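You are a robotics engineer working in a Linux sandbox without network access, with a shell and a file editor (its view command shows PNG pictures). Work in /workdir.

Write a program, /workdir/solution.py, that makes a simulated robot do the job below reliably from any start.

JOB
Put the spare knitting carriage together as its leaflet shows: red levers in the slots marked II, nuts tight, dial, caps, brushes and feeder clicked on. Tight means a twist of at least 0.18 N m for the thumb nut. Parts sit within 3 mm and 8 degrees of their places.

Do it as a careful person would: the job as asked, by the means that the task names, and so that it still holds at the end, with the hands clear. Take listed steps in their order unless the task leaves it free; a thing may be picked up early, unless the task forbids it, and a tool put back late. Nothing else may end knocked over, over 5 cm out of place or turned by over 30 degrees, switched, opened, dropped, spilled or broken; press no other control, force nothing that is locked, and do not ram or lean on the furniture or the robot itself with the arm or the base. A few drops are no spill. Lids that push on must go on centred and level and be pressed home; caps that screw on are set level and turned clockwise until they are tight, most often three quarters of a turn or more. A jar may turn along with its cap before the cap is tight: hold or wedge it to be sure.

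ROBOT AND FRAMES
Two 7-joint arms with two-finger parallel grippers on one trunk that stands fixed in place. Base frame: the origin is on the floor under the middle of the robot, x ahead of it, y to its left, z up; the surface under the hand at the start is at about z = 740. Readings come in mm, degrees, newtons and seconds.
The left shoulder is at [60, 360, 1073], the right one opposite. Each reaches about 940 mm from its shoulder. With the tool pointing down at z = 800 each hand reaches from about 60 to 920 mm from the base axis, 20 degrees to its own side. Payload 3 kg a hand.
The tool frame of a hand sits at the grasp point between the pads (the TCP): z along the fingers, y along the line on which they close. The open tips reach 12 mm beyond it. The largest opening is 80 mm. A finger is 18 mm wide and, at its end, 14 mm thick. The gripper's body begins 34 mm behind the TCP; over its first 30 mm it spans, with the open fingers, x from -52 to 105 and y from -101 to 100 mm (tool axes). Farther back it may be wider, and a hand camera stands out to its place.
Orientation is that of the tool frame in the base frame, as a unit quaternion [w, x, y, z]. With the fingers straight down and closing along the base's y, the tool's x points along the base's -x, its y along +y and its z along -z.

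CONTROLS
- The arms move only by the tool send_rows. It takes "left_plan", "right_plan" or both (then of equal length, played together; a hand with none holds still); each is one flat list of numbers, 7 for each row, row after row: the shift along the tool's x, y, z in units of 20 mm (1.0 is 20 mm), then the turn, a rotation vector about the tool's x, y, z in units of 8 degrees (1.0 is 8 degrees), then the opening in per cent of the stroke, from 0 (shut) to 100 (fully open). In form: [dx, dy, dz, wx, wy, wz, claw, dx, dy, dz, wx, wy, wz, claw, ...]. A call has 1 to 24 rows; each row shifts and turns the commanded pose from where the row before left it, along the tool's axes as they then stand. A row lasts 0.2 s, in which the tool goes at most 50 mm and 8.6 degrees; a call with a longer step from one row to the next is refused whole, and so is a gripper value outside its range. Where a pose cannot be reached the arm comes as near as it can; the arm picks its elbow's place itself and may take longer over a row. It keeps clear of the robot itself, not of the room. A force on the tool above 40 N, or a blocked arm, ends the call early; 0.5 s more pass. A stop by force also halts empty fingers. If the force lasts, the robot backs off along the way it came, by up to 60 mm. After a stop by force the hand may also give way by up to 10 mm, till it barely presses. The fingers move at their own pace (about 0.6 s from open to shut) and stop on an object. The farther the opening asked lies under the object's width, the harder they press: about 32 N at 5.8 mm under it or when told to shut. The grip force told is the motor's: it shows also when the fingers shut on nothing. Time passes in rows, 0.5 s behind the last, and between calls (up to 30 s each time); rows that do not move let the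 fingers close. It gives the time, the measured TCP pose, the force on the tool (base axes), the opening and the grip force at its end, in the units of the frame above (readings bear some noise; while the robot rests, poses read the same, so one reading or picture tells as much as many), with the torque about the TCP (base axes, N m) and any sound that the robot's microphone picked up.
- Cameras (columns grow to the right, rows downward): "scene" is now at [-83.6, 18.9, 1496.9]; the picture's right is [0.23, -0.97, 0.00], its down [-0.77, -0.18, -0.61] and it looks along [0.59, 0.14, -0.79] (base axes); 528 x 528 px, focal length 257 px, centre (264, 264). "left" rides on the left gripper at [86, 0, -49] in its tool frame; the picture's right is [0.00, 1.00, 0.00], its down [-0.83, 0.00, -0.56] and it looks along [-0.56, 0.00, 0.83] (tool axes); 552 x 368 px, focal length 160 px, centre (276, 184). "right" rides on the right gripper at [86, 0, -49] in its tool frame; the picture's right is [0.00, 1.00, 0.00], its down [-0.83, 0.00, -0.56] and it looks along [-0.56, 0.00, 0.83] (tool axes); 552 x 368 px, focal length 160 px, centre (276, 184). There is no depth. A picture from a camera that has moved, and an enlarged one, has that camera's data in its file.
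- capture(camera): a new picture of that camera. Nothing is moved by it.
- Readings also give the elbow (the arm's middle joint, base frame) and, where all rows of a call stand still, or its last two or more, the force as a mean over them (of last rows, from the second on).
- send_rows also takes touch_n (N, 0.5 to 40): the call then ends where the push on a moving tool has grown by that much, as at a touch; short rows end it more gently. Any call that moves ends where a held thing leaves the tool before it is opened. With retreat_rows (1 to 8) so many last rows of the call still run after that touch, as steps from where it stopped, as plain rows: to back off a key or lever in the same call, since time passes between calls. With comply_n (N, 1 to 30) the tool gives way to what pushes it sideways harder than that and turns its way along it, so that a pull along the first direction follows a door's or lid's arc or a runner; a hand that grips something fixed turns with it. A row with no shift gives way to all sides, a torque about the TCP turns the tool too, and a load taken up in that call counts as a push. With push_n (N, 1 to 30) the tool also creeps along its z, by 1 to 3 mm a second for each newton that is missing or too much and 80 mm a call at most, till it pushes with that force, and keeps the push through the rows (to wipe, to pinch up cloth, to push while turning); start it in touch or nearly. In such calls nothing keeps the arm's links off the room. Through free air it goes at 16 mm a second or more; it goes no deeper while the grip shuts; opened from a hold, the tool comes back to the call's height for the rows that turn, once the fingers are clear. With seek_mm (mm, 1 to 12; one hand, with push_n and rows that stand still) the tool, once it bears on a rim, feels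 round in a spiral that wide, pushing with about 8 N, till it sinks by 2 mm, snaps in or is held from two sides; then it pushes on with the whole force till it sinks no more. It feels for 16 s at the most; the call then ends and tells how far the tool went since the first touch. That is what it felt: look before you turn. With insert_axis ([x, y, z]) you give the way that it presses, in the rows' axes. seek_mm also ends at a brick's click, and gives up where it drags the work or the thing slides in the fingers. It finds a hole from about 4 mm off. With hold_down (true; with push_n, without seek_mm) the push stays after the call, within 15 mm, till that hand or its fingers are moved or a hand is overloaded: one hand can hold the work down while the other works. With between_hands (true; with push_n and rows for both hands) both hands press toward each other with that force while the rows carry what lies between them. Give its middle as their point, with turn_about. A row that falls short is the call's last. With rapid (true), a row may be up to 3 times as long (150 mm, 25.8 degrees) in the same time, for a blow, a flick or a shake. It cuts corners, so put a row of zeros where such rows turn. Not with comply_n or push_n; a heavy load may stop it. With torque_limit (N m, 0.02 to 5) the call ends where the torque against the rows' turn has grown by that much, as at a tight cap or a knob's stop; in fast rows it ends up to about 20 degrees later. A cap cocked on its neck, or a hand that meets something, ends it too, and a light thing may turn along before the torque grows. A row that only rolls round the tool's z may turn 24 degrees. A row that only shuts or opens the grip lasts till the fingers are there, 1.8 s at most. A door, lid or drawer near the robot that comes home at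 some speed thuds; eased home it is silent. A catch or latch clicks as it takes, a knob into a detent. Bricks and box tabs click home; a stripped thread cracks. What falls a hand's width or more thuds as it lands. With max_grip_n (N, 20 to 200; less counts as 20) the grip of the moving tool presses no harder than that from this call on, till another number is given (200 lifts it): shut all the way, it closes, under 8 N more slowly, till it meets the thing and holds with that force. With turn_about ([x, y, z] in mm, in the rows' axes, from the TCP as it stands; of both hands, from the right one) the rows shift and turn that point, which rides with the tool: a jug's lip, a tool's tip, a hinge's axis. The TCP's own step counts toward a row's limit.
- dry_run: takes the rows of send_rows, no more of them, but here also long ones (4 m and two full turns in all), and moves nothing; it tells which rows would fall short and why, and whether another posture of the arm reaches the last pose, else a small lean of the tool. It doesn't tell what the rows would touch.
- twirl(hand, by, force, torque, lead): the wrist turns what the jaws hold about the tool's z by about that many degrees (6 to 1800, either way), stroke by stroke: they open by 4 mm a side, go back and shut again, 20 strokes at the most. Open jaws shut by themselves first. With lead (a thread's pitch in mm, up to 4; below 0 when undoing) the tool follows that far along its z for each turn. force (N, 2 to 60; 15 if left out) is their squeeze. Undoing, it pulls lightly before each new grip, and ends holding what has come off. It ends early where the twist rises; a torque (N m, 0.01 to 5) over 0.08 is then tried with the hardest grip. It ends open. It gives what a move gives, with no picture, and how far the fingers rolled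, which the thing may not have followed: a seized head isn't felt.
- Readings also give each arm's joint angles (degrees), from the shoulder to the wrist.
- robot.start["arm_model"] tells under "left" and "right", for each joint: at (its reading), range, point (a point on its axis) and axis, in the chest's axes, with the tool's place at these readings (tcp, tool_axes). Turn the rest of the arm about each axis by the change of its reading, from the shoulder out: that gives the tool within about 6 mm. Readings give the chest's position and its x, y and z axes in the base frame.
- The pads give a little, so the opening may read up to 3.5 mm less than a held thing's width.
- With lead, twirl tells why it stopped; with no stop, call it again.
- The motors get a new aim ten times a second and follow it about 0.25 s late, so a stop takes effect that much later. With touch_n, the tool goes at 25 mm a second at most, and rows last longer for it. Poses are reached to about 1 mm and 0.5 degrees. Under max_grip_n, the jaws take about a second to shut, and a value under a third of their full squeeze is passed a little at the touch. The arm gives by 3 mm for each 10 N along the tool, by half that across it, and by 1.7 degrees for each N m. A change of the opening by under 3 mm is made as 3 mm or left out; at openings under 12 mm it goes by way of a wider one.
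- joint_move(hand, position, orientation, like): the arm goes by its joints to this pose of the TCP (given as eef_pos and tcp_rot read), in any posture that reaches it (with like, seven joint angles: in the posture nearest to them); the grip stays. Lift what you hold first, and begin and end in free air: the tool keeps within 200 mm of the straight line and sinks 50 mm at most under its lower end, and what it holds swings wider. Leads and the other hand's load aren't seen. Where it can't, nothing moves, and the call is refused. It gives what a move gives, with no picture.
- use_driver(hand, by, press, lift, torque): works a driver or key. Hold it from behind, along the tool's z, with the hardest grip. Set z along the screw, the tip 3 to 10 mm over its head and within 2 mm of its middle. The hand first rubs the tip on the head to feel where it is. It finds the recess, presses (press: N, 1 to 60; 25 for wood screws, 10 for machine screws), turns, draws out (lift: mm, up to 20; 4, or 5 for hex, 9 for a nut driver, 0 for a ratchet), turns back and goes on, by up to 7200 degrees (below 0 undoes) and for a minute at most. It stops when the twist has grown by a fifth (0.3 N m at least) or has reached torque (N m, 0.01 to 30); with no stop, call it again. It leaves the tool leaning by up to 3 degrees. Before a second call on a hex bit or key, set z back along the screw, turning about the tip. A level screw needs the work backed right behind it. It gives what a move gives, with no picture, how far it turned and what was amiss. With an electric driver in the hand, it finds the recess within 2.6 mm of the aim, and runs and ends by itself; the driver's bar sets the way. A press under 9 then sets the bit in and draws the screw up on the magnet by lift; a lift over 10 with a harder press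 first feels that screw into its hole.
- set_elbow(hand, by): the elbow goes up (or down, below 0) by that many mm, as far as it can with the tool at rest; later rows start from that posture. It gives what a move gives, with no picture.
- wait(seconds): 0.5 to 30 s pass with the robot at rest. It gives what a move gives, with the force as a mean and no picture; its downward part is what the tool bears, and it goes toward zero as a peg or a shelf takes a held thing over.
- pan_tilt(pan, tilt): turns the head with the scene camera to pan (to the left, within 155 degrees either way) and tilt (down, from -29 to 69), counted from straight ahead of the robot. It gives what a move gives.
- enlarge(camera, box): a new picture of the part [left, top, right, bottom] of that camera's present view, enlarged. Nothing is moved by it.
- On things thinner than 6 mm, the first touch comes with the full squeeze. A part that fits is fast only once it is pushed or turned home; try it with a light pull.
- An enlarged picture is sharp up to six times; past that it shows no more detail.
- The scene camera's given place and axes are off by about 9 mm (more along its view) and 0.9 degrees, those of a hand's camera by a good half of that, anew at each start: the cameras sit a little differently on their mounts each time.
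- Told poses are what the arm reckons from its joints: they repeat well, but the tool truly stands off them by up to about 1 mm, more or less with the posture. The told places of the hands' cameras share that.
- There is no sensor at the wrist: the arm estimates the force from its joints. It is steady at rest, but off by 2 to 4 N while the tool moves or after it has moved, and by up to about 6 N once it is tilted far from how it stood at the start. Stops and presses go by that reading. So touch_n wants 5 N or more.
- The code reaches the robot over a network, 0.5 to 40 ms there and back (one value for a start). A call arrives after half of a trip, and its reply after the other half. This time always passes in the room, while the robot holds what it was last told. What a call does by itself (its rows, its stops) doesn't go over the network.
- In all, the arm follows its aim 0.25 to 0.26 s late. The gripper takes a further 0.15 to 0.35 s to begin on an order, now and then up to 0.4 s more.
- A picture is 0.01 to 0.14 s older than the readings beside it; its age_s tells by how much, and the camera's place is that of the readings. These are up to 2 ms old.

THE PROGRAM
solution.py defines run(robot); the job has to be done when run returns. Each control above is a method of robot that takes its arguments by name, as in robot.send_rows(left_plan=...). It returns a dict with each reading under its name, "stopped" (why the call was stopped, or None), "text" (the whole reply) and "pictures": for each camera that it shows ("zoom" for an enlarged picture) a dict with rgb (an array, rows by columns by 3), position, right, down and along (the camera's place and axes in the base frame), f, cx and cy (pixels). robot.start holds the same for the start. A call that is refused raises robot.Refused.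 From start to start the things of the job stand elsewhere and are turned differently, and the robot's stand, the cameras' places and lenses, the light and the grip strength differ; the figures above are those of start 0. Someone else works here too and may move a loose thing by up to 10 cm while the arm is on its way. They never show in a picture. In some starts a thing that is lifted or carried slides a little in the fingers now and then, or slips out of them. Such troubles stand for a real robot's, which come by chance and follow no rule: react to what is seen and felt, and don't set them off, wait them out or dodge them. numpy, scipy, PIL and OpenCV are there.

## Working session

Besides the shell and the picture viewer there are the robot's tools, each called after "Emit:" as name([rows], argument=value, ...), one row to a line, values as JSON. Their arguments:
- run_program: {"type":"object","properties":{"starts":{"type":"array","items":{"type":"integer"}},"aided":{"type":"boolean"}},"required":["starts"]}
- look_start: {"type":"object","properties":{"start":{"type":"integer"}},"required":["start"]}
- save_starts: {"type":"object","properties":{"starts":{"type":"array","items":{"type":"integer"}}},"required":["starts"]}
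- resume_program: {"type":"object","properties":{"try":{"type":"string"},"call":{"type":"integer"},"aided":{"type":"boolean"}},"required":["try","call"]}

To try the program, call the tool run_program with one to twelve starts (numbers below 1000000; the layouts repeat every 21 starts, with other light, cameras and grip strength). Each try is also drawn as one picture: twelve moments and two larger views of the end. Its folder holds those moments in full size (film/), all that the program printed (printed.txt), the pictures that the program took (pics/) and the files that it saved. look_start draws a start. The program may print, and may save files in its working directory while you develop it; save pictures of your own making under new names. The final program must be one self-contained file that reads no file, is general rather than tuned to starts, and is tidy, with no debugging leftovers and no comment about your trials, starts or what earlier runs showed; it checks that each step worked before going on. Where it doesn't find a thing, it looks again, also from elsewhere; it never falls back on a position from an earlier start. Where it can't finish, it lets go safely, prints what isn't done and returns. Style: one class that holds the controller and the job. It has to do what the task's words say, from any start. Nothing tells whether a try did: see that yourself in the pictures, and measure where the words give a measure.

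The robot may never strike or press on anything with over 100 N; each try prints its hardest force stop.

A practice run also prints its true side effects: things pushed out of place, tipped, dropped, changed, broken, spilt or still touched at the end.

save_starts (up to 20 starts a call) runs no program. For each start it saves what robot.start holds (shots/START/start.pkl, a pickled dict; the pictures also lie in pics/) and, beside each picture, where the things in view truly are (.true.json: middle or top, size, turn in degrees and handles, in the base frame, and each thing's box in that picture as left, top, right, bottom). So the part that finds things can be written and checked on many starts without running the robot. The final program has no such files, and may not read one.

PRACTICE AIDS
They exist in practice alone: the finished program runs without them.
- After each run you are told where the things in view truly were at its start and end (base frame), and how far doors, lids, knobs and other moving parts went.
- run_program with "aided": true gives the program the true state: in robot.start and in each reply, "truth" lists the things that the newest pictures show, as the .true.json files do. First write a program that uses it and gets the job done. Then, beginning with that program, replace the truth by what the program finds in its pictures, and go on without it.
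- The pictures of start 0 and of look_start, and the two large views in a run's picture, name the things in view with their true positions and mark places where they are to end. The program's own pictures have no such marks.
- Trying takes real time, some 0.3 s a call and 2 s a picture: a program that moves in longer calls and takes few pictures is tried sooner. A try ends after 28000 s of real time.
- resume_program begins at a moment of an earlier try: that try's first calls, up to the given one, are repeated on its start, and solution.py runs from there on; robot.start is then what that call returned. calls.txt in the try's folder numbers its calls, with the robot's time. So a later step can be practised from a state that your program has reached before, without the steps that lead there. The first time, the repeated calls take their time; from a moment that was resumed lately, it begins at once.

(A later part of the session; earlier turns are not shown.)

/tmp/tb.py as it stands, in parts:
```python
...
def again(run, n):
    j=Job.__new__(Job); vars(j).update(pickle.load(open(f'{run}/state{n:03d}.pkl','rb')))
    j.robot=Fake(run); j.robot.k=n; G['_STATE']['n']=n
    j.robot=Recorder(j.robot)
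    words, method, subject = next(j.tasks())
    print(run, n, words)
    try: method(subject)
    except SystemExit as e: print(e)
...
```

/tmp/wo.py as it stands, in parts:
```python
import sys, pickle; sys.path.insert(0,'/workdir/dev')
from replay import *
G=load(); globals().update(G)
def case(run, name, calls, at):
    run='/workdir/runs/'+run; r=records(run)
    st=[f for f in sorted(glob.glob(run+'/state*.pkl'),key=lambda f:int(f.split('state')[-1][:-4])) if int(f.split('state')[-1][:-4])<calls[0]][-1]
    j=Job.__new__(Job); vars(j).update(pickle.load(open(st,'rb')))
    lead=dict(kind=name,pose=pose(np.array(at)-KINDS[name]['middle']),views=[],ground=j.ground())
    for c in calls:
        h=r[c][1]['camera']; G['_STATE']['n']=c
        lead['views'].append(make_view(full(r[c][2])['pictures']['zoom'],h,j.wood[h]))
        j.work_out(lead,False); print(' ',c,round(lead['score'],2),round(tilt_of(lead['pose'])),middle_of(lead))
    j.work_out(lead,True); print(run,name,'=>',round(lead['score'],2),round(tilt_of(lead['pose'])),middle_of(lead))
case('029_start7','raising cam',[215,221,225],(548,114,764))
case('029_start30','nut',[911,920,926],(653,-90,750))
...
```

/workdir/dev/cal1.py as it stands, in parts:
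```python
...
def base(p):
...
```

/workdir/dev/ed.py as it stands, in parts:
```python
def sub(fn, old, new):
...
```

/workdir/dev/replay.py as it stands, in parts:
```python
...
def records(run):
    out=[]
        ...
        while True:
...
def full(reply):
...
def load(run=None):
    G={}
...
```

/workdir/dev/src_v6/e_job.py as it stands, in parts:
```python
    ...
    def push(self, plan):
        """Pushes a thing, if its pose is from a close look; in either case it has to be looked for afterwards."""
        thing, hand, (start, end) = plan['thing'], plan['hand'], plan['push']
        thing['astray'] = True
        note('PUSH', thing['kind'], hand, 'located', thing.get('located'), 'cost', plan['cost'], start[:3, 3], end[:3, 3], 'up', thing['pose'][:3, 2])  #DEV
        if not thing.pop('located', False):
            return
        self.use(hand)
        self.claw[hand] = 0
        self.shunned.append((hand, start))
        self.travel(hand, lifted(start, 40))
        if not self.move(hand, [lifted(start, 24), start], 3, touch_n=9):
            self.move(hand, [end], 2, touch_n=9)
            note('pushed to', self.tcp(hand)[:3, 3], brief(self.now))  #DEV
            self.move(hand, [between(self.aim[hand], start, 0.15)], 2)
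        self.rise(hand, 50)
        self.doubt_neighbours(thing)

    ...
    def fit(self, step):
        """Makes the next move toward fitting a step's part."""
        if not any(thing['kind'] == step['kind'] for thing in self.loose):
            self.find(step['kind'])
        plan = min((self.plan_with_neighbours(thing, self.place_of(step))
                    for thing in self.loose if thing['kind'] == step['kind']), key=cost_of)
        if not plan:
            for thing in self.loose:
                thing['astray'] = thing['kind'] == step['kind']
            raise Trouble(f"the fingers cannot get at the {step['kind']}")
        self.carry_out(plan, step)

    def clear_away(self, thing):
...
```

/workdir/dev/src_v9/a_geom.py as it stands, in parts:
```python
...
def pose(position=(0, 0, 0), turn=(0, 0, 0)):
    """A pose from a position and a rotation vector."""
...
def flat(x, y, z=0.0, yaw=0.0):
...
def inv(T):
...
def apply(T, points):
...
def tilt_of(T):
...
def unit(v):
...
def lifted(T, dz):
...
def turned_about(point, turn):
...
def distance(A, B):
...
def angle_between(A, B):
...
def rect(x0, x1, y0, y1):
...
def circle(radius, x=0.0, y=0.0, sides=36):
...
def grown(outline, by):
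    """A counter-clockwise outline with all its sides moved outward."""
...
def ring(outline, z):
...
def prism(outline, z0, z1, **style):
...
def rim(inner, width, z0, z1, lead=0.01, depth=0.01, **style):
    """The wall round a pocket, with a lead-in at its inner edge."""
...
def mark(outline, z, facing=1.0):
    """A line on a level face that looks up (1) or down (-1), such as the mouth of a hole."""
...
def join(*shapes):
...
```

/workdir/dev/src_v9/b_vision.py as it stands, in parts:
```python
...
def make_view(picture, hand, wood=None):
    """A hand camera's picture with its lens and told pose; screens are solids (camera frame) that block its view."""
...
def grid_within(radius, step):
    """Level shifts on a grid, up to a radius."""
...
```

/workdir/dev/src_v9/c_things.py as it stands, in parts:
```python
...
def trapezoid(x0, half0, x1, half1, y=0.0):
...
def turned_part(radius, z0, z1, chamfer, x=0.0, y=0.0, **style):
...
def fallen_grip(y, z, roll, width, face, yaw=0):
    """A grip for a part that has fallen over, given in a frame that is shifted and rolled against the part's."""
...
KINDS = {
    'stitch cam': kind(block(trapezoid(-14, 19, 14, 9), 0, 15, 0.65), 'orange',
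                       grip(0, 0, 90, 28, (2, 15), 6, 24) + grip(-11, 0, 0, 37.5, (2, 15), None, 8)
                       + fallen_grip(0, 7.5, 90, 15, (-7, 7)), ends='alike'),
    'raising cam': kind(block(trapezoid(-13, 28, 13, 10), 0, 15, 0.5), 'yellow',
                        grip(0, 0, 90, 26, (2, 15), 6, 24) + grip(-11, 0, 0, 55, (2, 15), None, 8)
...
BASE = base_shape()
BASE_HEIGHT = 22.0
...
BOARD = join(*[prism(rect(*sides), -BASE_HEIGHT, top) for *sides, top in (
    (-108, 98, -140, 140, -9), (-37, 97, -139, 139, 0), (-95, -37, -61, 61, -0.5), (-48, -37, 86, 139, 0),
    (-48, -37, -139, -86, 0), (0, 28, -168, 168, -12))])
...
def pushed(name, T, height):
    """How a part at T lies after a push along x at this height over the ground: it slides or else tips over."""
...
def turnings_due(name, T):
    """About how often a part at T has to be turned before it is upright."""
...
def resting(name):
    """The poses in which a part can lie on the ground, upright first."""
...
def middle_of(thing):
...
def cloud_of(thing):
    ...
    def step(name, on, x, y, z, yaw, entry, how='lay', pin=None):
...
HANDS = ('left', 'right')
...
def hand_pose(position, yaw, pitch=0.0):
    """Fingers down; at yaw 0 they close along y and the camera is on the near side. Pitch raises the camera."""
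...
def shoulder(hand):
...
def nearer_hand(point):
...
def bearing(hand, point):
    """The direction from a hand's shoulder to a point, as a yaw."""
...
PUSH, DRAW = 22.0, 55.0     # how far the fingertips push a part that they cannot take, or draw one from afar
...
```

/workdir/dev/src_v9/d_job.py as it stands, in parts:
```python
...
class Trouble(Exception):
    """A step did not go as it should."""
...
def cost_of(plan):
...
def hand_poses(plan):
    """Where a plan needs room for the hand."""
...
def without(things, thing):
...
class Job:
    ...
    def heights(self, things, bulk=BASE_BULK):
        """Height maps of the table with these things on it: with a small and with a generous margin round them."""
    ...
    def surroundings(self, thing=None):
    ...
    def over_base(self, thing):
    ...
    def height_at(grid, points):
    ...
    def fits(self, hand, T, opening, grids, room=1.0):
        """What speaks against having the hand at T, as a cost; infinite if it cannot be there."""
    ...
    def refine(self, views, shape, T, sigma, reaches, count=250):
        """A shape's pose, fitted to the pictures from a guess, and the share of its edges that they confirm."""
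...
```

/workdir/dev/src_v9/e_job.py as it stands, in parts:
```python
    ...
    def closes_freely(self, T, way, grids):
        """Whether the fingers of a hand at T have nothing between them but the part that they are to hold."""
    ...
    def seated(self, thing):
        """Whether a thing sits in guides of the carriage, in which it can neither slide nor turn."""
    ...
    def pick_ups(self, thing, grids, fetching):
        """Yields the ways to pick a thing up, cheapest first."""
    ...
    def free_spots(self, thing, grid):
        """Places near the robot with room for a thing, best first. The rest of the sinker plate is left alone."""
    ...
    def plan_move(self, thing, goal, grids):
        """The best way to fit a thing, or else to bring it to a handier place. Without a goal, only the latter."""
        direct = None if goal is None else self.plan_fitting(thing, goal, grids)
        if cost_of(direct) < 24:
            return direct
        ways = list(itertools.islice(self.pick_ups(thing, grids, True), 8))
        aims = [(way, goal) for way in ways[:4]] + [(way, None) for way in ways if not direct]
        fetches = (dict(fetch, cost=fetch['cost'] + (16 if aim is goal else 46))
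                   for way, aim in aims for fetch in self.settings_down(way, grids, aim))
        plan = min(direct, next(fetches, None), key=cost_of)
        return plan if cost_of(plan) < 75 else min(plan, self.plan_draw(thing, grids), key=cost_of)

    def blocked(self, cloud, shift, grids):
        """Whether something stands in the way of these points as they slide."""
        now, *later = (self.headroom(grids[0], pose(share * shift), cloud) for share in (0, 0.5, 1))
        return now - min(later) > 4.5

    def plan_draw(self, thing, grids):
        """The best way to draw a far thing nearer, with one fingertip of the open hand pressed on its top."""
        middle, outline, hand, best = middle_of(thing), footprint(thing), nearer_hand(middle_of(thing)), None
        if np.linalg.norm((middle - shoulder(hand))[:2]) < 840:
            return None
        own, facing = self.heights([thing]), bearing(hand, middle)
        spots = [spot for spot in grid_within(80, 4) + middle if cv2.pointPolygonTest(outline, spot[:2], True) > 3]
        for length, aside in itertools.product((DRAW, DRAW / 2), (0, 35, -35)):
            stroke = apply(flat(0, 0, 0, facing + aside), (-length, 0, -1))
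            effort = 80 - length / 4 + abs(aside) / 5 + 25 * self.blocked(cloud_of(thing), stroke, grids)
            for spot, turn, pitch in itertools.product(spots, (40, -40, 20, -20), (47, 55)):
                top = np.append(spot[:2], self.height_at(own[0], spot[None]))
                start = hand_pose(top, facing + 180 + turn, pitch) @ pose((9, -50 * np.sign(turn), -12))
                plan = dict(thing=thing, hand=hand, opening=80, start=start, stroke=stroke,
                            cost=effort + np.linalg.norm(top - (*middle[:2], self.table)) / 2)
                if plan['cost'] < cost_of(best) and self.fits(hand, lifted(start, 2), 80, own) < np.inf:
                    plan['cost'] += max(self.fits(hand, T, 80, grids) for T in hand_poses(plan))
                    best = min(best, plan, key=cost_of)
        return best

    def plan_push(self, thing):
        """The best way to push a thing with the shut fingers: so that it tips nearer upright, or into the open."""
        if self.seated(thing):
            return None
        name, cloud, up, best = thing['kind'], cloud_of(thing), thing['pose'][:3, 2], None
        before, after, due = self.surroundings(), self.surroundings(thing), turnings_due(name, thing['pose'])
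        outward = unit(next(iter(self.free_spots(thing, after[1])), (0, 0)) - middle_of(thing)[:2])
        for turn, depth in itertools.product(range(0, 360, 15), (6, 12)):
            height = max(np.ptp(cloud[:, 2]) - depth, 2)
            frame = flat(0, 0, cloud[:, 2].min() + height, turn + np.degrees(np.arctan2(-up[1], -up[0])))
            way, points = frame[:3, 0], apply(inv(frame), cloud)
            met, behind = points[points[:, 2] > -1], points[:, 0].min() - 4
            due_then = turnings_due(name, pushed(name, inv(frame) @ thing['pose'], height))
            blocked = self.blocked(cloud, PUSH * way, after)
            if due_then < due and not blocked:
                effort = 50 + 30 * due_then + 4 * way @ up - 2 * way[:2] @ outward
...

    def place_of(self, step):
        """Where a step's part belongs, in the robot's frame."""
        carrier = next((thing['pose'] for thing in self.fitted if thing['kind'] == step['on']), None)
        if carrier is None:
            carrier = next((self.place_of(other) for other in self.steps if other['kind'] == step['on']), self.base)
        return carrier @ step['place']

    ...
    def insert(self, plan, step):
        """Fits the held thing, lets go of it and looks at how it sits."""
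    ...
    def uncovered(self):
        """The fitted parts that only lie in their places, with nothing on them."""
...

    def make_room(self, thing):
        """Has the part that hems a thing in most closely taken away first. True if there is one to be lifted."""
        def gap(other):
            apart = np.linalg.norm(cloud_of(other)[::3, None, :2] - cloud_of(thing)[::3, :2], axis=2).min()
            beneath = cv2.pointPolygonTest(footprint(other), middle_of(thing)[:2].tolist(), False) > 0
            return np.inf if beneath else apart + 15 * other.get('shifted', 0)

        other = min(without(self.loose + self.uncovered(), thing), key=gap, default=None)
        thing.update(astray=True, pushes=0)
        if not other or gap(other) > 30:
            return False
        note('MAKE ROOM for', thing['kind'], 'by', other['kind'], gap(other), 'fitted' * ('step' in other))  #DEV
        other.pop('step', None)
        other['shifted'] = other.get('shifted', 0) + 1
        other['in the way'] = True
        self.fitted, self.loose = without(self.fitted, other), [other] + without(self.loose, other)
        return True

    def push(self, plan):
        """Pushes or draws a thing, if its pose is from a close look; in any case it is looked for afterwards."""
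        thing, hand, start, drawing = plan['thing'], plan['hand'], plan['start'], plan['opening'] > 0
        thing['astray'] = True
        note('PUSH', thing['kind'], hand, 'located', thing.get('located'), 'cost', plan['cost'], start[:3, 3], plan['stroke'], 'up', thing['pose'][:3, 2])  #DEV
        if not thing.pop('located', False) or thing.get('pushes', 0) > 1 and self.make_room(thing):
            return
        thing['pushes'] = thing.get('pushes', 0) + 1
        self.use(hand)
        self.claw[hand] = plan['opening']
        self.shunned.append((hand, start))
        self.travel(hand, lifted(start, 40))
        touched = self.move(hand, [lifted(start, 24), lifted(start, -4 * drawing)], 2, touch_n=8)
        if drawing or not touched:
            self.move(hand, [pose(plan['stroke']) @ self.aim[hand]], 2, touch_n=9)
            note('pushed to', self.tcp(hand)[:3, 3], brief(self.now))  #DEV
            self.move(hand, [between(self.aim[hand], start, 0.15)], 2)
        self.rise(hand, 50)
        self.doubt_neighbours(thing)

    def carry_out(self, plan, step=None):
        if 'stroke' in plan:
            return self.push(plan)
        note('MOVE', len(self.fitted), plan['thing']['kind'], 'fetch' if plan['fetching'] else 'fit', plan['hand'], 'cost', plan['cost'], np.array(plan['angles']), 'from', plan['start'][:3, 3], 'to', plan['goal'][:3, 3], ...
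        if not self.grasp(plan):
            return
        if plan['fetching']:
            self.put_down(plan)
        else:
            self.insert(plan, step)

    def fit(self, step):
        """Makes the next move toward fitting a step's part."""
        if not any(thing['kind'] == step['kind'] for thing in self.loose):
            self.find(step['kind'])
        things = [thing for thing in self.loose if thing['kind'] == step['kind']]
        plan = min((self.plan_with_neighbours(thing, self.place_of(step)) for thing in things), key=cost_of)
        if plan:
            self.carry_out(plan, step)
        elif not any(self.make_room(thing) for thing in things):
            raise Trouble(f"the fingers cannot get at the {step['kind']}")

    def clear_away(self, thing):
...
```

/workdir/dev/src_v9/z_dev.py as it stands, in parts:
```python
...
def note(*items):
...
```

View /tmp/m.jpg

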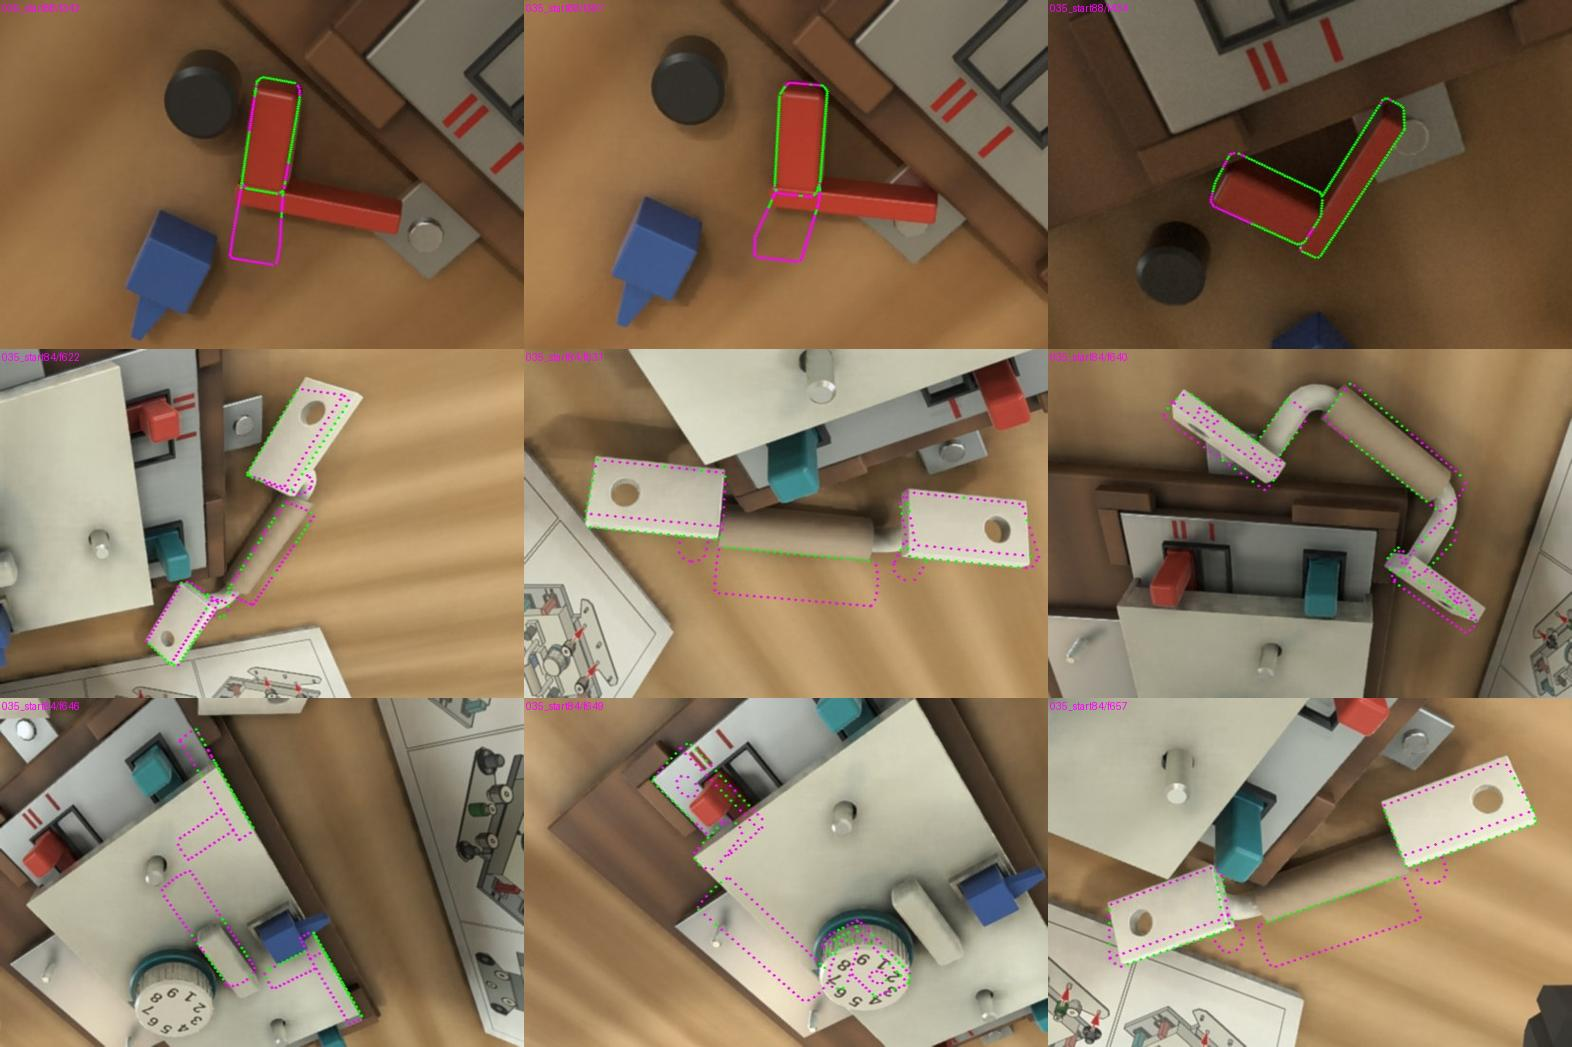

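```bash
cd /workdir; cat > /tmp/br.py <<'EOF'
import sys, pickle, time; sys.path.insert(0,'/workdir/dev')
from replay import *
G=load(); globals().update(G)
run='/workdir/runs/035_start84'; r=records(run)
st=[f for f in sorted(glob.glob(run+'/state*.pkl'),key=lambda f:int(f.split('state')[-1][:-4])) if int(f.split('state')[-1][:-4])<622][-1]
j=Job.__new__(Job); vars(j).update(pickle.load(open(st,'rb')))
views=[]
for c in (622,631,657):
    G['_STATE']['n']=c; views.append(make_view(full(r[c][2])['pictures']['zoom'],r[c][1]['camera'],j.wood[r[c][1]['camera']]))
for rad in (4,5,6):
  best=max((j.refine(views,mark(circle(rad),0),j.base@pose((x,y,z)),(3,3,4,.05,.05,.05),(3,2,1,.7)) for x in (8,14) for y in (150,156) for z in (-19,-14)),key=lambda o:o[1])
  print('bolt',rad,(inv(j.base)@best[0])[:3,3],best[1])
for half in (10,11,12,13,14):
  best=max((j.refine(views,mark(np.array([[-half,-10],[-half,0],[half,0],[half,-10],[half,-0.01],[-half,-0.01]],float),0),j.base@pose((x,y,z)),(3,3,4,.05,.05,.05),(3,2,1,.7)) for x in (8,14) for y in (162,168) for z in (-21,-17)),key=lambda o:o[1])
  print('plate',half,(inv(j.base)@best[0])[:3,3],best[1])
EOF
timeout 300 python3 -u /tmp/br.py
```

```text
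bolt 4 [ 11.97 152.56 -16.19] 0.7266666666666666
bolt 5 [ 11.79 152.93 -16.14] 0.7999999999999999
bolt 6 [ 13.11 156.22 -18.35] 0.5013333333333333
plate 10 [  9.32 162.08 -18.42] 0.7893333333333334
plate 11 [ 11.52 161.75 -17.93] 0.892
plate 12 [ 11.37 162.29 -18.69] 0.972
plate 13 [ 12.34 162.01 -18.33] 0.8453333333333334
plate 14 [ 13.29 162.02 -18.35] 0.7693333333333333
```

```bash
cd /workdir/dev && python3 - <<'EOF'
from ed import sub
sub('C', '''    (-48, -37, -139, -86, 0), (0, 28, -168, 168, -12))])
BOARD_AND_WALL = join(BOARD, prism(rect(353, 600, -1100, 1100), 0, 900))
BASE_BULK = join(BASE, BOARD_AND_WALL, prism(rect(-22, 70, -114, 114), 0, 4))
''', '''    (-48, -37, -139, -86, 0))])
BOARD_AND_WALL = join(BOARD, prism(rect(353, 600, -1100, 1100), 0, 900))
FIXTURE = join(BASE, BOARD_AND_WALL, prism(rect(-1, 25, -163, 163), -BASE_HEIGHT, -16))
''')
EOF
grep -n "BASE_BULK" ../src/*.py; sed -n '/^def rim/,/^def /p' ../src/a_geom.py; sed -n '/^def hidden/,/^def /p' ../src/a_geom.py; sed -n '/^def turned_about/,/^def /p' ../src/a_geom.py
```

```text
../src/d_job.py:117:    def heights(self, things, bulk=BASE_BULK):
def rim(inner, width, z0, z1, lead=0.01, depth=0.01, **style):
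    """The wall round a pocket, with a lead-in at its inner edge."""
    outer = grown(inner, width)
    return loft([ring(outer, z0), ring(outer, z1), ring(grown(inner, lead), z1), ring(inner, z1 - depth),
                 ring(inner, z0)], solid=False, **style)


def mark(outline, z, facing=1.0):
def hidden(points, eye, solids, margin):
    """Which points have one of the solids, grown by the margin, between them and the eye."""
    out = np.zeros(len(points), bool)
    for solid in solids:
        start = points @ solid['normals'].T - solid['offsets'] - margin
        end = solid['normals'] @ eye - solid['offsets'] - margin
        with np.errstate(divide='ignore', invalid='ignore'):
            cross = start / (start - end)
        enter = np.where(start > 0, np.where(end < 0, cross, 2.0), 0.0).max(1)
        leave = np.where((start <= 0) & (end > 0), cross, 1.0).min(1)
        out |= enter < leave
    return out


def visible_edges(shape, eye, count):
def turned_about(point, turn):
    return pose(point, turn) @ pose(-np.asarray(point, float))


def between(A, B, share):
```

```bash
cd /workdir/dev && python3 - <<'EOF'
from ed import sub
sub('C', '''def base_shape():
    """The carriage's base plate: origin at the foot of the centre post, x to the rear, y to the left."""
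    def pocket(inner, wall):
        return rim(inner, wall, 0, 3.9, 1.1, 1.3, creases=False, polarity=1)

    shapes = [mark(rect(-36, 84, -125.7, 125.7), 0), mark(rect(-94, -36, -60, 60), -1), turned_part(4, 0, 41, 1),
              pocket(trapezoid(40.4, 10.3, 67.7, 29.2), 2.95)]
    for side in (1, -1):
        ends = sorted((65.4 * side, 110.6 * side))
        shapes += [pocket(trapezoid(-20.55, 19.9, 8.65, 9.45, 36 * side), 2.95), pocket(rect(-15.1, -2.9, *ends), 2),
                   pocket(rect(-0.1, 12.1, *ends), 2), pocket(rect(52.4, 67.6, *ends), 2.9),
                   turned_part(4, 0, 41, 1, 36, 68 * side), turned_part(3, 0, 14.5, 1, -71, 43 * side)]
    return join(*shapes)
''', '''def pockets():
    """Yields the base's pockets for the cams and levers, each as its outline and the thickness of its wall."""
    yield trapezoid(40.4, 10.3, 67.7, 29.2), 2.95
    for side in (1, -1):
        ends = sorted((65.4 * side, 110.6 * side))
        yield from ((trapezoid(-20.55, 19.9, 8.65, 9.45, 36 * side), 2.95), (rect(-15.1, -2.9, *ends), 2),
                    (rect(-0.1, 12.1, *ends), 2), (rect(52.4, 67.6, *ends), 2.9))


def base_shape():
    """The carriage's base plate: origin at the foot of the centre post, x to the rear, y to the left."""
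    return join(mark(rect(-36, 84, -125.7, 125.7), 0), mark(rect(-94, -36, -60, 60), -1),
                *[rim(inner, wall, 0, 3.9, 1.1, 1.3, creases=False, polarity=1) for inner, wall in pockets()],
                *[turned_part(4, 0, 41, 1, x, y) for x, y in ((0, 0), (36, 68), (36, -68))],
                *[turned_part(3, 0, 14.5, 1, -71, y) for y in (43, -43)])
''')
sub('C', '''FIXTURE = join(BASE, BOARD_AND_WALL, prism(rect(-1, 25, -163, 163), -BASE_HEIGHT, -16))
''', '''BASE_BULK = join(BASE, BOARD_AND_WALL, prism(rect(-1, 25, -163, 163), -BASE_HEIGHT, -16),
                 *[prism(grown(inner, wall), 0, 4) for inner, wall in pockets()])
''')
sub('C', '''            + fallen_grip(15, 2, 90, width, (-7, 7), 90) + fallen_grip(-13, 2.8, 90, width, (-9, 9), 90)
            + fallen_grip(-15, 2.8, 90, 5.6, (-7, 7)))
''', '''            + fallen_grip(15, 2, 90, width, (-7, 7), 90) + fallen_grip(-13, 2.8, 90, width, (-9, 9), 90)
            + fallen_grip(-12, 2.8, 90, 5.6, (-10, 10)) + fallen_grip(15, 16, 90, 32, (-6, 6))
            + fallen_grip(0, 0, 0, 44, (0, 6)))
''')
sub('C', '''@functools.cache
def attitudes(name, fallen=False, leaning=False):
    """Poses to try for a part over the origin: upright at any yaw, also fallen over, also leaning on something."""
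    part, poses = KINDS[name], []
    gap, lean = (15, 28) if part['size'] < 100 else (6, 12)
    leans = [(0, 0)] + list(circle(lean, sides=6)) * leaning
    for T, (x, y) in itertools.product(resting(name)[:None if fallen else 1], leans):
        T = turned_about(apply(T, part['middle']), (x, y, 0)) @ T
''', '''def rocked(name, T, turn):
    """A part's pose, turned about its middle; by less where that would swing the ends of a long part far."""
    middle, corners = apply(T, KINDS[name]['middle']), apply(T, KINDS[name]['shape']['a'])
    swing = np.linalg.norm(np.cross(corners - middle, unit(turn)), axis=1).max()
    return turned_about(middle, turn * 35 / max(swing, 35)) @ T


@functools.cache
def attitudes(name, fallen=False, leaning=False):
    """Poses to try for a part over the origin: upright at any yaw, also fallen over, also leaning on something."""
    part, poses = KINDS[name], []
    gap, sides = (15, 6) if part['size'] < 100 else (6, 4)
    leans = [np.zeros(3)] + list(ring(circle(28, sides=sides), 0)) * leaning
    for T, lean in itertools.product(resting(name)[:None if fallen else 1], leans):
        T = rocked(name, T, lean)
''')
sub('C', '''    """Yields where (grip's frame) a hand that is turned so has most of the part between its pads, and how much that is.

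    The hand has to clear the ground with the grip's frame at both poses; for the later answers, by more and more.
    """''', '''    """Yields places (grip's frame) for a hand that is turned so, with how much of the part it has between its pads.

    The best place comes first. The hand has to clear the ground with the grip's frame at both poses.
    """''')
sub('C', '''    first, last = (apply(T, places)[:, 2] + (cloud @ T[2, :3]).min() for T in (taken, released))
    clear = np.minimum(first, last) > 1.3
''', '''    clear = np.minimum(*(apply(T, places)[:, 2] + (cloud @ T[2, :3]).min() for T in (taken, released))) > 1.3
''')
sub('C', '''        bite = bite * (first > first[bite.argmax()] + 4)
''', '''        bite = bite * (np.linalg.norm(places - places[bite.argmax()], axis=1) > 3.5)
''')
sub('C', '''        for (rank, (place, bite)), gap in itertools.product(zip(range(4), bites), (14, 8, 26)):
            cost = (18 + 30 * turnings_due(name, rest) + 0.4 * angle_between(release, rest) + 30 * abs(roll)
                    + 0.05 * abs(take) + 8 * (put > 50) + 60 / bite + 50 / way['width'] + abs(gap - 14) / 2 + 5 * rank)
''', '''        for (place, bite), gap in itertools.product(itertools.islice(bites, 16 if take == put else 4), (14, 7, 26)):
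            cost = (18 + 30 * turnings_due(name, rest) + 0.4 * angle_between(release, rest) + 30 * abs(roll)
                    + 0.05 * abs(take) + 8 * (put > 50) + 120 / bite + 50 / way['width'] + abs(gap - 14) / 2)
''')

sub('D', '''                turns = angle * min(1, 70 / part['size']) * np.concatenate([np.zeros((1, 3)), np.eye(3), -np.eye(3)])
                poses = [turned_about(apply(T, part['middle']), turn) @ T for turn in turns]
''', '''                poses = [T] + [rocked(name, T, turn * axis) for axis in T[:3, :3].T for turn in (angle, -angle)]
''')
EOF
sed -n '/^def unit/,/^def /p;/^def circle/,/^def /p;/^def grown/,/^def /p' ../src/a_geom.py; cat > /tmp/wo2.py <<'EOF'
exec(open('/tmp/wo.py').read().split("case('029_start7'")[0])
import time
for a in [('035_start84','handle',[623],(717,303,763)),('035_start84','handle',[631,640],(714,299,770)),('035_start84','handle',[657],(714,299,770)),
  ('035_start88','hold lever',[333,337,342],(617,-3,746))]:
    t0=time.time(); case(*a); print(time.time()-t0)
EOF
grep -n "" ../runs/035_start84/calls.txt | sed -n '618,660p' | cut -c1-90 | grep -n enlarge | head -30; timeout 500 python3 -u /tmp/wo2.py | grep -v " start "
```

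```text
def unit(v):
    v = np.asarray(v, float)
    return v / np.maximum(np.linalg.norm(v, axis=-1, keepdims=True), 1e-9)


def lifted(T, dz):
def circle(radius, x=0.0, y=0.0, sides=36):
    a = np.arange(sides) * 2 * np.pi / sides
    return np.stack([x + radius * np.cos(a), y + radius * np.sin(a)], 1)


def grown(outline, by):
def grown(outline, by):
    """A counter-clockwise outline with all its sides moved outward."""
    along = unit(np.roll(outline, -1, 0) - outline)
    out = np.stack([along[:, 1], -along[:, 0]], 1)
    before = np.roll(out, 1, 0)
    return outline + by * (out + before) / (1 + (out * before).sum(1, keepdims=True))


def ring(outline, z):
4:621:621 1250.5 s enlarge
5:622:622 1280.5 s enlarge
6:623:623 1282.3 s enlarge
7:624:624 1284.3 s enlarge
8:625:625 1286.3 s enlarge
9:626:626 1288.5 s enlarge
10:627:627 1290.2 s enlarge
13:630:630 1296.2 s enlarge
14:631:631 1326.2 s enlarge
15:632:632 1328.3 s enlarge
16:633:633 1330.8 s enlarge
17:634:634 1333.0 s enlarge
18:635:635 1335.5 s enlarge
19:636:636 1337.8 s enlarge
23:640:640 1346.6 s enlarge
26:643:643 1352.2 s enlarge
27:644:644 1382.2 s enlarge
28:645:645 1384.3 s enlarge
29:646:646 1386.9 s enlarge
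30:647:647 1388.7 s enlarge
31:648:648 1390.7 s enlarge
32:649:649 1393.1 s enlarge
35:652:652 1399.0 s enlarge
38:655:655 1406.6 s enlarge
39:656:656 1436.6 s enlarge
40:657:657 1438.7 s enlarge
41:658:658 1441.0 s enlarge
42:659:659 1443.8 s enlarge
43:660:660 1445.8 s enlarge
  623 0.24 18 [723.14 301.79 755.15]
/workdir/runs/035_start84 handle => 0.31 19 [716.86 295.85 774.  ]
4.220261335372925
  631 0.83 124 [715.72 301.43 758.39]
  640 0.81 124 [715.55 300.97 758.88]
/workdir/runs/035_start84 handle => 0.81 124 [715.55 300.97 758.88]
12.421523094177246
  657 0.8 124 [715.52 301.34 758.43]
/workdir/runs/035_start84 handle => 0.8 124 [715.69 301.46 758.24]
5.864615440368652
  333 0.7 97 [617.11  -2.01 746.48]
  337 0.9 91 [615.84  -2.6  747.87]
  342 0.9 90 [615.88  -2.54 747.8 ]
/workdir/runs/035_start88 hold lever => 0.9 90 [615.88  -2.54 747.8 ]
20.43436861038208
```

```bash
cd /workdir/dev && python3 - <<'EOF'
from ed import sub
import re
src=open('../src/e_job.py').read()
a=src.index("    def blocked(self, cloud, shift, grids):"); b=src.index("    def place_of(self, step):")
new='''    def blocked(self, cloud, shift, grids):
        """Whether something stands in the way of these points as they slide."""
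        now, *later = (np.mean(self.height_at(grids[0], cloud + share * shift) > cloud[:, 2] + 2)
                       for share in (0, 0.15, 0.4, 0.7, 1))
        return max(later) > now + 0.02

    def way_out(self, thing, grids):
        """The direction from a thing to the nearest open place, as a yaw."""
        x, y = next(iter(self.free_spots(thing, grids[1])), (0, 0)) - middle_of(thing)[:2]
        return np.degrees(np.arctan2(y, x))

    def plan_draw(self, thing, grids, heading, asides, effort):
        """The best way to draw a thing along at about this heading, with a fingertip of the open hand on its top."""
        cloud, own, best = cloud_of(thing), self.heights([thing]), None
        spots = grid_within(80, 4) + middle_of(thing)
        spots[:, 2] = self.height_at(cv2.erode(own[0], np.ones((7, 7))), spots)
        spots = spots[spots[:, 2] > cloud[:, 2].min() + 1]
        spots = spots[np.argsort(np.linalg.norm(spots - middle_of(thing), axis=1))[:30]]
        strokes = []
        for length, aside in itertools.product((DRAW, DRAW / 2), asides):
            stroke = apply(flat(0, 0, 0, heading + aside), (length, 0, -1))
            strokes.append((effort - length / 4 + abs(aside) / 5 + 45 * self.blocked(cloud, stroke, grids), stroke))
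        hand = nearer_hand(middle_of(thing))
        for spot, yaw, pitch, side in itertools.product(spots, range(0, 360, 20), (25, 47, 55), (50, -50)):
            start = hand_pose(spot, bearing(hand, spot) + yaw, pitch) @ pose((9, side, -12))
            if self.fits(hand, start, 80, grids) == np.inf or self.fits(hand, lifted(start, 2), 80, own) == np.inf:
                continue
            for cost, stroke in strokes:
                plan = dict(thing=thing, hand=hand, opening=80, start=start, stroke=stroke,
                            cost=cost + np.linalg.norm(spot - (*middle_of(thing)[:2], cloud[:, 2].min())) / 2)
                if plan['cost'] < cost_of(best):
                    plan['cost'] += max(self.fits(hand, T, 80, grids) for T in hand_poses(plan))
                    best = min(best, plan, key=cost_of)
        return best

    def plan_push(self, thing, grids, heading):
        """The best way to push a thing with the shut fingers: so that it tips nearer upright, or at this heading."""
        name, cloud, up, best = thing['kind'], cloud_of(thing), thing['pose'][:3, 2], None
        before, due = self.surroundings(), turnings_due(name, thing['pose'])
        for turn, depth in itertools.product(np.arange(0, 360, 15) + np.degrees(np.arctan2(-up[1], -up[0])), (6, 12)):
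            height = max(np.ptp(cloud[:, 2]) - depth, 2)
            frame = flat(0, 0, cloud[:, 2].min() + height, turn)
            way, points = frame[:3, 0], apply(inv(frame), cloud)
            met, behind = points[points[:, 2] > -1], points[:, 0].min() - 4
            due_then = turnings_due(name, pushed(name, inv(frame) @ thing['pose'], height))
            blocked, outward = self.blocked(cloud, PUSH * way, grids), np.cos(np.radians(turn - heading))
            if due_then < due and not blocked:
                effort = 50 + 30 * due_then + 4 * way @ up - 2 * outward
            else:
                effort = 105 + 30 * due + 45 * blocked - 12 * outward
            for hand, yaw, pitch in itertools.product(HANDS, (0, 90, 180, 270), (0, -18, 18)):
                tip = (behind - (15 if yaw % 180 else 9), met[:, 1].mean(), 0)
                plan = dict(thing=thing, hand=hand, opening=0, stroke=(met[:, 0].min() + PUSH - behind) * way,
                            start=frame @ hand_pose(tip, yaw, pitch) @ pose((0, 0, -12)),
                            cost=effort + 30 * self.over_base(thing) + depth / 3 + abs(pitch) / 3)
                if plan['cost'] < cost_of(best):
                    plan['cost'] += self.fits(hand, plan['start'], 0, before) + max(
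                        self.fits(hand, T, 0, grids) for T in hand_poses(plan)[1:])
                    best = min(best, plan, key=cost_of)
        return best

    def plan_slide(self, thing):
        """The best way to push or draw a thing that the fingers cannot take."""
        if self.seated(thing):
            return None
        grids, due = self.surroundings(thing), turnings_due(thing['kind'], thing['pose'])
        heading, effort = self.way_out(thing, grids), 115 + 30 * due + 30 * self.over_base(thing)
        push = self.plan_push(thing, grids, heading)
        if cost_of(push) < effort:
            return push
        return min(push, self.plan_draw(thing, grids, heading, range(-150, 181, 30), effort), key=cost_of)

    def removable(self, thing):
        """The fitted parts near a thing that could be lifted out again."""
        return [other for other in without(self.uncovered(), thing)
                if distance(other['pose'], thing['pose']) < 60 + KINDS[other['kind']]['size'] / 2
                and next(self.pick_ups(other, self.surroundings(other), True), None)]

    def hinders(self, other, plan):
        grids = self.heights([other])
        return any(self.fits(plan['hand'], T, plan['opening'], grids) == np.inf
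                   or 'hold' in plan and not self.closes_freely(T, plan, grids)
                   for T in hand_poses(plan) if distance(other['pose'], T) < 260)

    def plan_with_neighbours(self, thing, goal, depth=2):
        """The next move toward getting a thing to its goal: its own, or that of a part which is in the way.

        A fitted part is only taken out again if there is no other way to get the fingers on the thing.
        """
        plan = self.plan_move(thing, goal, self.surroundings(thing))
        if cost_of(plan) <= 30:
            return plan
        movable = without(self.loose, thing) + ([] if plan else self.removable(thing))
        fixed = functools.reduce(without, movable + [thing], self.fitted)
        alone = self.plan_move(thing, goal, self.heights(fixed)) if depth else None
        if plan and tilt_of(thing['pose']) > 60:
            plan = min(plan, self.plan_slide(thing), key=cost_of)
        if cost_of(alone) + 15 < cost_of(plan):
            for other in (other for other in movable if self.hinders(other, alone)):
                return self.plan_with_neighbours(other, None, depth - 1) or plan or self.plan_slide(thing)
        return plan or self.plan_slide(thing)

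'''
src=src[:a]+new+src[b:]
a=src.index("    def make_room(self, thing):"); b=src.index("    def push(self, plan):")
src=src[:a]+src[b:]
open('../src/e_job.py','w').write(src)
sub('E', '''        return plan if cost_of(plan) < 75 else min(plan, self.plan_draw(thing, grids), key=cost_of)
''', '''        middle, hand = middle_of(thing), nearer_hand(middle_of(thing))
        if cost_of(plan) < 75 or np.linalg.norm((middle - shoulder(hand))[:2]) < 840:
            return plan
        return min(plan, self.plan_draw(thing, grids, bearing(hand, middle) + 180, (0, 35, -35), 80), key=cost_of)
''')
sub('E', '''        if not thing.pop('located', False) or thing.get('pushes', 0) > 1 and self.make_room(thing):
            return
        thing['pushes'] = thing.get('pushes', 0) + 1
''', '''        if not thing.pop('located', False):
            return
''')
sub('E', '''    def carry_out(self, plan, step=None):
        if 'stroke' in plan:
''', '''    def carry_out(self, plan, step=None):
        thing = plan['thing']
        if thing.pop('step', None):
            note('MAKE ROOM by', thing['kind'])  #DEV
            self.fitted, self.loose = without(self.fitted, thing), self.loose + [thing]
        if 'stroke' in plan:
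''')
sub('E', '''        if plan:
            self.carry_out(plan, step)
        elif not any(self.make_room(thing) for thing in things):
            raise Trouble(f"the fingers cannot get at the {step['kind']}")
''', '''        if not plan:
            for thing in things:
                thing['astray'] = True
            raise Trouble(f"the fingers cannot get at the {step['kind']}")
        self.carry_out(plan, step)
''')
sub('E', '''        if plan:
            self.carry_out(plan)
        else:
            thing['in the way'] = self.over_base(thing) and self.make_room(thing)
''', '''        if plan:
            self.carry_out(plan)
        else:
            thing['in the way'] = thing['astray'] = self.over_base(thing) and not self.seated(thing)
''')
EOF
cd ..; ls runs/035_start8[5689]/state{268,291,315,310,333,356,342,776,781,806}.pkl 2>/dev/null; timeout 580 python3 -u dev/t_state.py 035_start85:268 035_start85:291 035_start85:315 035_start86:310 035_start86:333 035_start86:356 035_start88:342 035_start89:776 035_start89:781 035_start89:806 034_start73:381 034_start73:496 034_start77:900
```

```text
runs/035_start85/state268.pkl
runs/035_start85/state291.pkl
runs/035_start85/state315.pkl
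runs/035_start85/state342.pkl
runs/035_start86/state310.pkl
runs/035_start86/state333.pkl
runs/035_start86/state356.pkl
runs/035_start88/state342.pkl
runs/035_start89/state342.pkl
runs/035_start89/state776.pkl
runs/035_start89/state781.pkl
runs/035_start89/state806.pkl
035_start85:268 clear away the slip lever
   slip lever tilt 92 [ 33. -45.   9.] right cost 93 fetch [-28. -28. -85.  90.  45.   7.] to [541.  35. 749.] yaw change 0
   time 3.8
035_start85:291 clear away the slip lever
   stitch cam tilt 0 [ -6. -36.   8.] left cost 38 fetch [0. 0. 0. 8. 5.] to [470. 220. 740.] yaw change 0
   time 3.3
035_start85:315 clear away the slip lever
   raising cam tilt 0 [54.  0.  7.] left cost 32 fetch [0. 0. 0. 8. 5.] to [470. 245. 740.] yaw change 0
   time 2.2
035_start86:310 clear away the slip lever
   slip lever tilt 91 [27. 34.  7.] left cost 83 fetch [  0.   0. -91.  90.  56.   7.] to [500.  30. 748.] yaw change 0
   time 5.7
035_start86:333 clear away the slip lever
   slip lever tilt 91 [ 7. 30.  7.] left cost 215 PUSH 80 [742.48  93.91 791.03] [25.32 10.72 -1.  ] up [-0.25  0.97 -0.01]
   time 4.6
035_start86:356 clear away the slip lever
   slip lever tilt 90 [ 4. 25.  7.] left cost 84 fetch [-15. -15. -89.  90.  26.   7.] to [496.  29. 747.] yaw change 0
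   time 2.3
035_start88:342 fit a hold lever
   hold lever tilt 90 [ -22. -153.  -14.] right cost 140 PUSH 80 [653.94  -7.   767.53] [ 39.31 -38.47  -1.  ] up [-0.56  0.83 -0.  ]
   time 2.2
035_start89:776 clear away the cap
   cap tilt 0 [  28. -108.    8.] right cost 44 fetch [15.  0.  0.  8.  5.] to [695. -80. 740.] yaw change 0
   time 1.6
035_start89:781 clear away the cap
   cap tilt 0 [  28. -107.    8.] left cost 140 PUSH 80 [618.29  53.68 791.79] [ 12.05 -53.66  -1.  ] up [-0. -0.  1.]
   time 3.3
035_start89:806 clear away the cap
   cap tilt 0 [  40. -102.    8.] left cost 140 PUSH 80 [627.12  54.85 792.51] [  6.26 -54.64  -1.  ] up [0.01 0.01 1.  ]
   time 3.2
034_start73:381 clear away the slip lever
   slip lever tilt 135 [ 18. -48.   8.] right cost 124 fetch [  0.   0. 131. 140.  31.   7.] to [453.  52. 758.] yaw change 0
   time 1.5
034_start73:496 clear away the stitch cam
   stitch cam tilt 0 [ -6. -36.   7.] left cost 40 fetch [ 0 -7  0] to [445.  45. 740.] yaw change 0
   time 0.3
034_start77:900 clear away the handle
   handle tilt 95 [77. 23. 35.] left cost 71 fetch [ 0.  0. 90. 90. 56. 14.] to [649. 479. 751.] yaw change 0
   time 1.8
```

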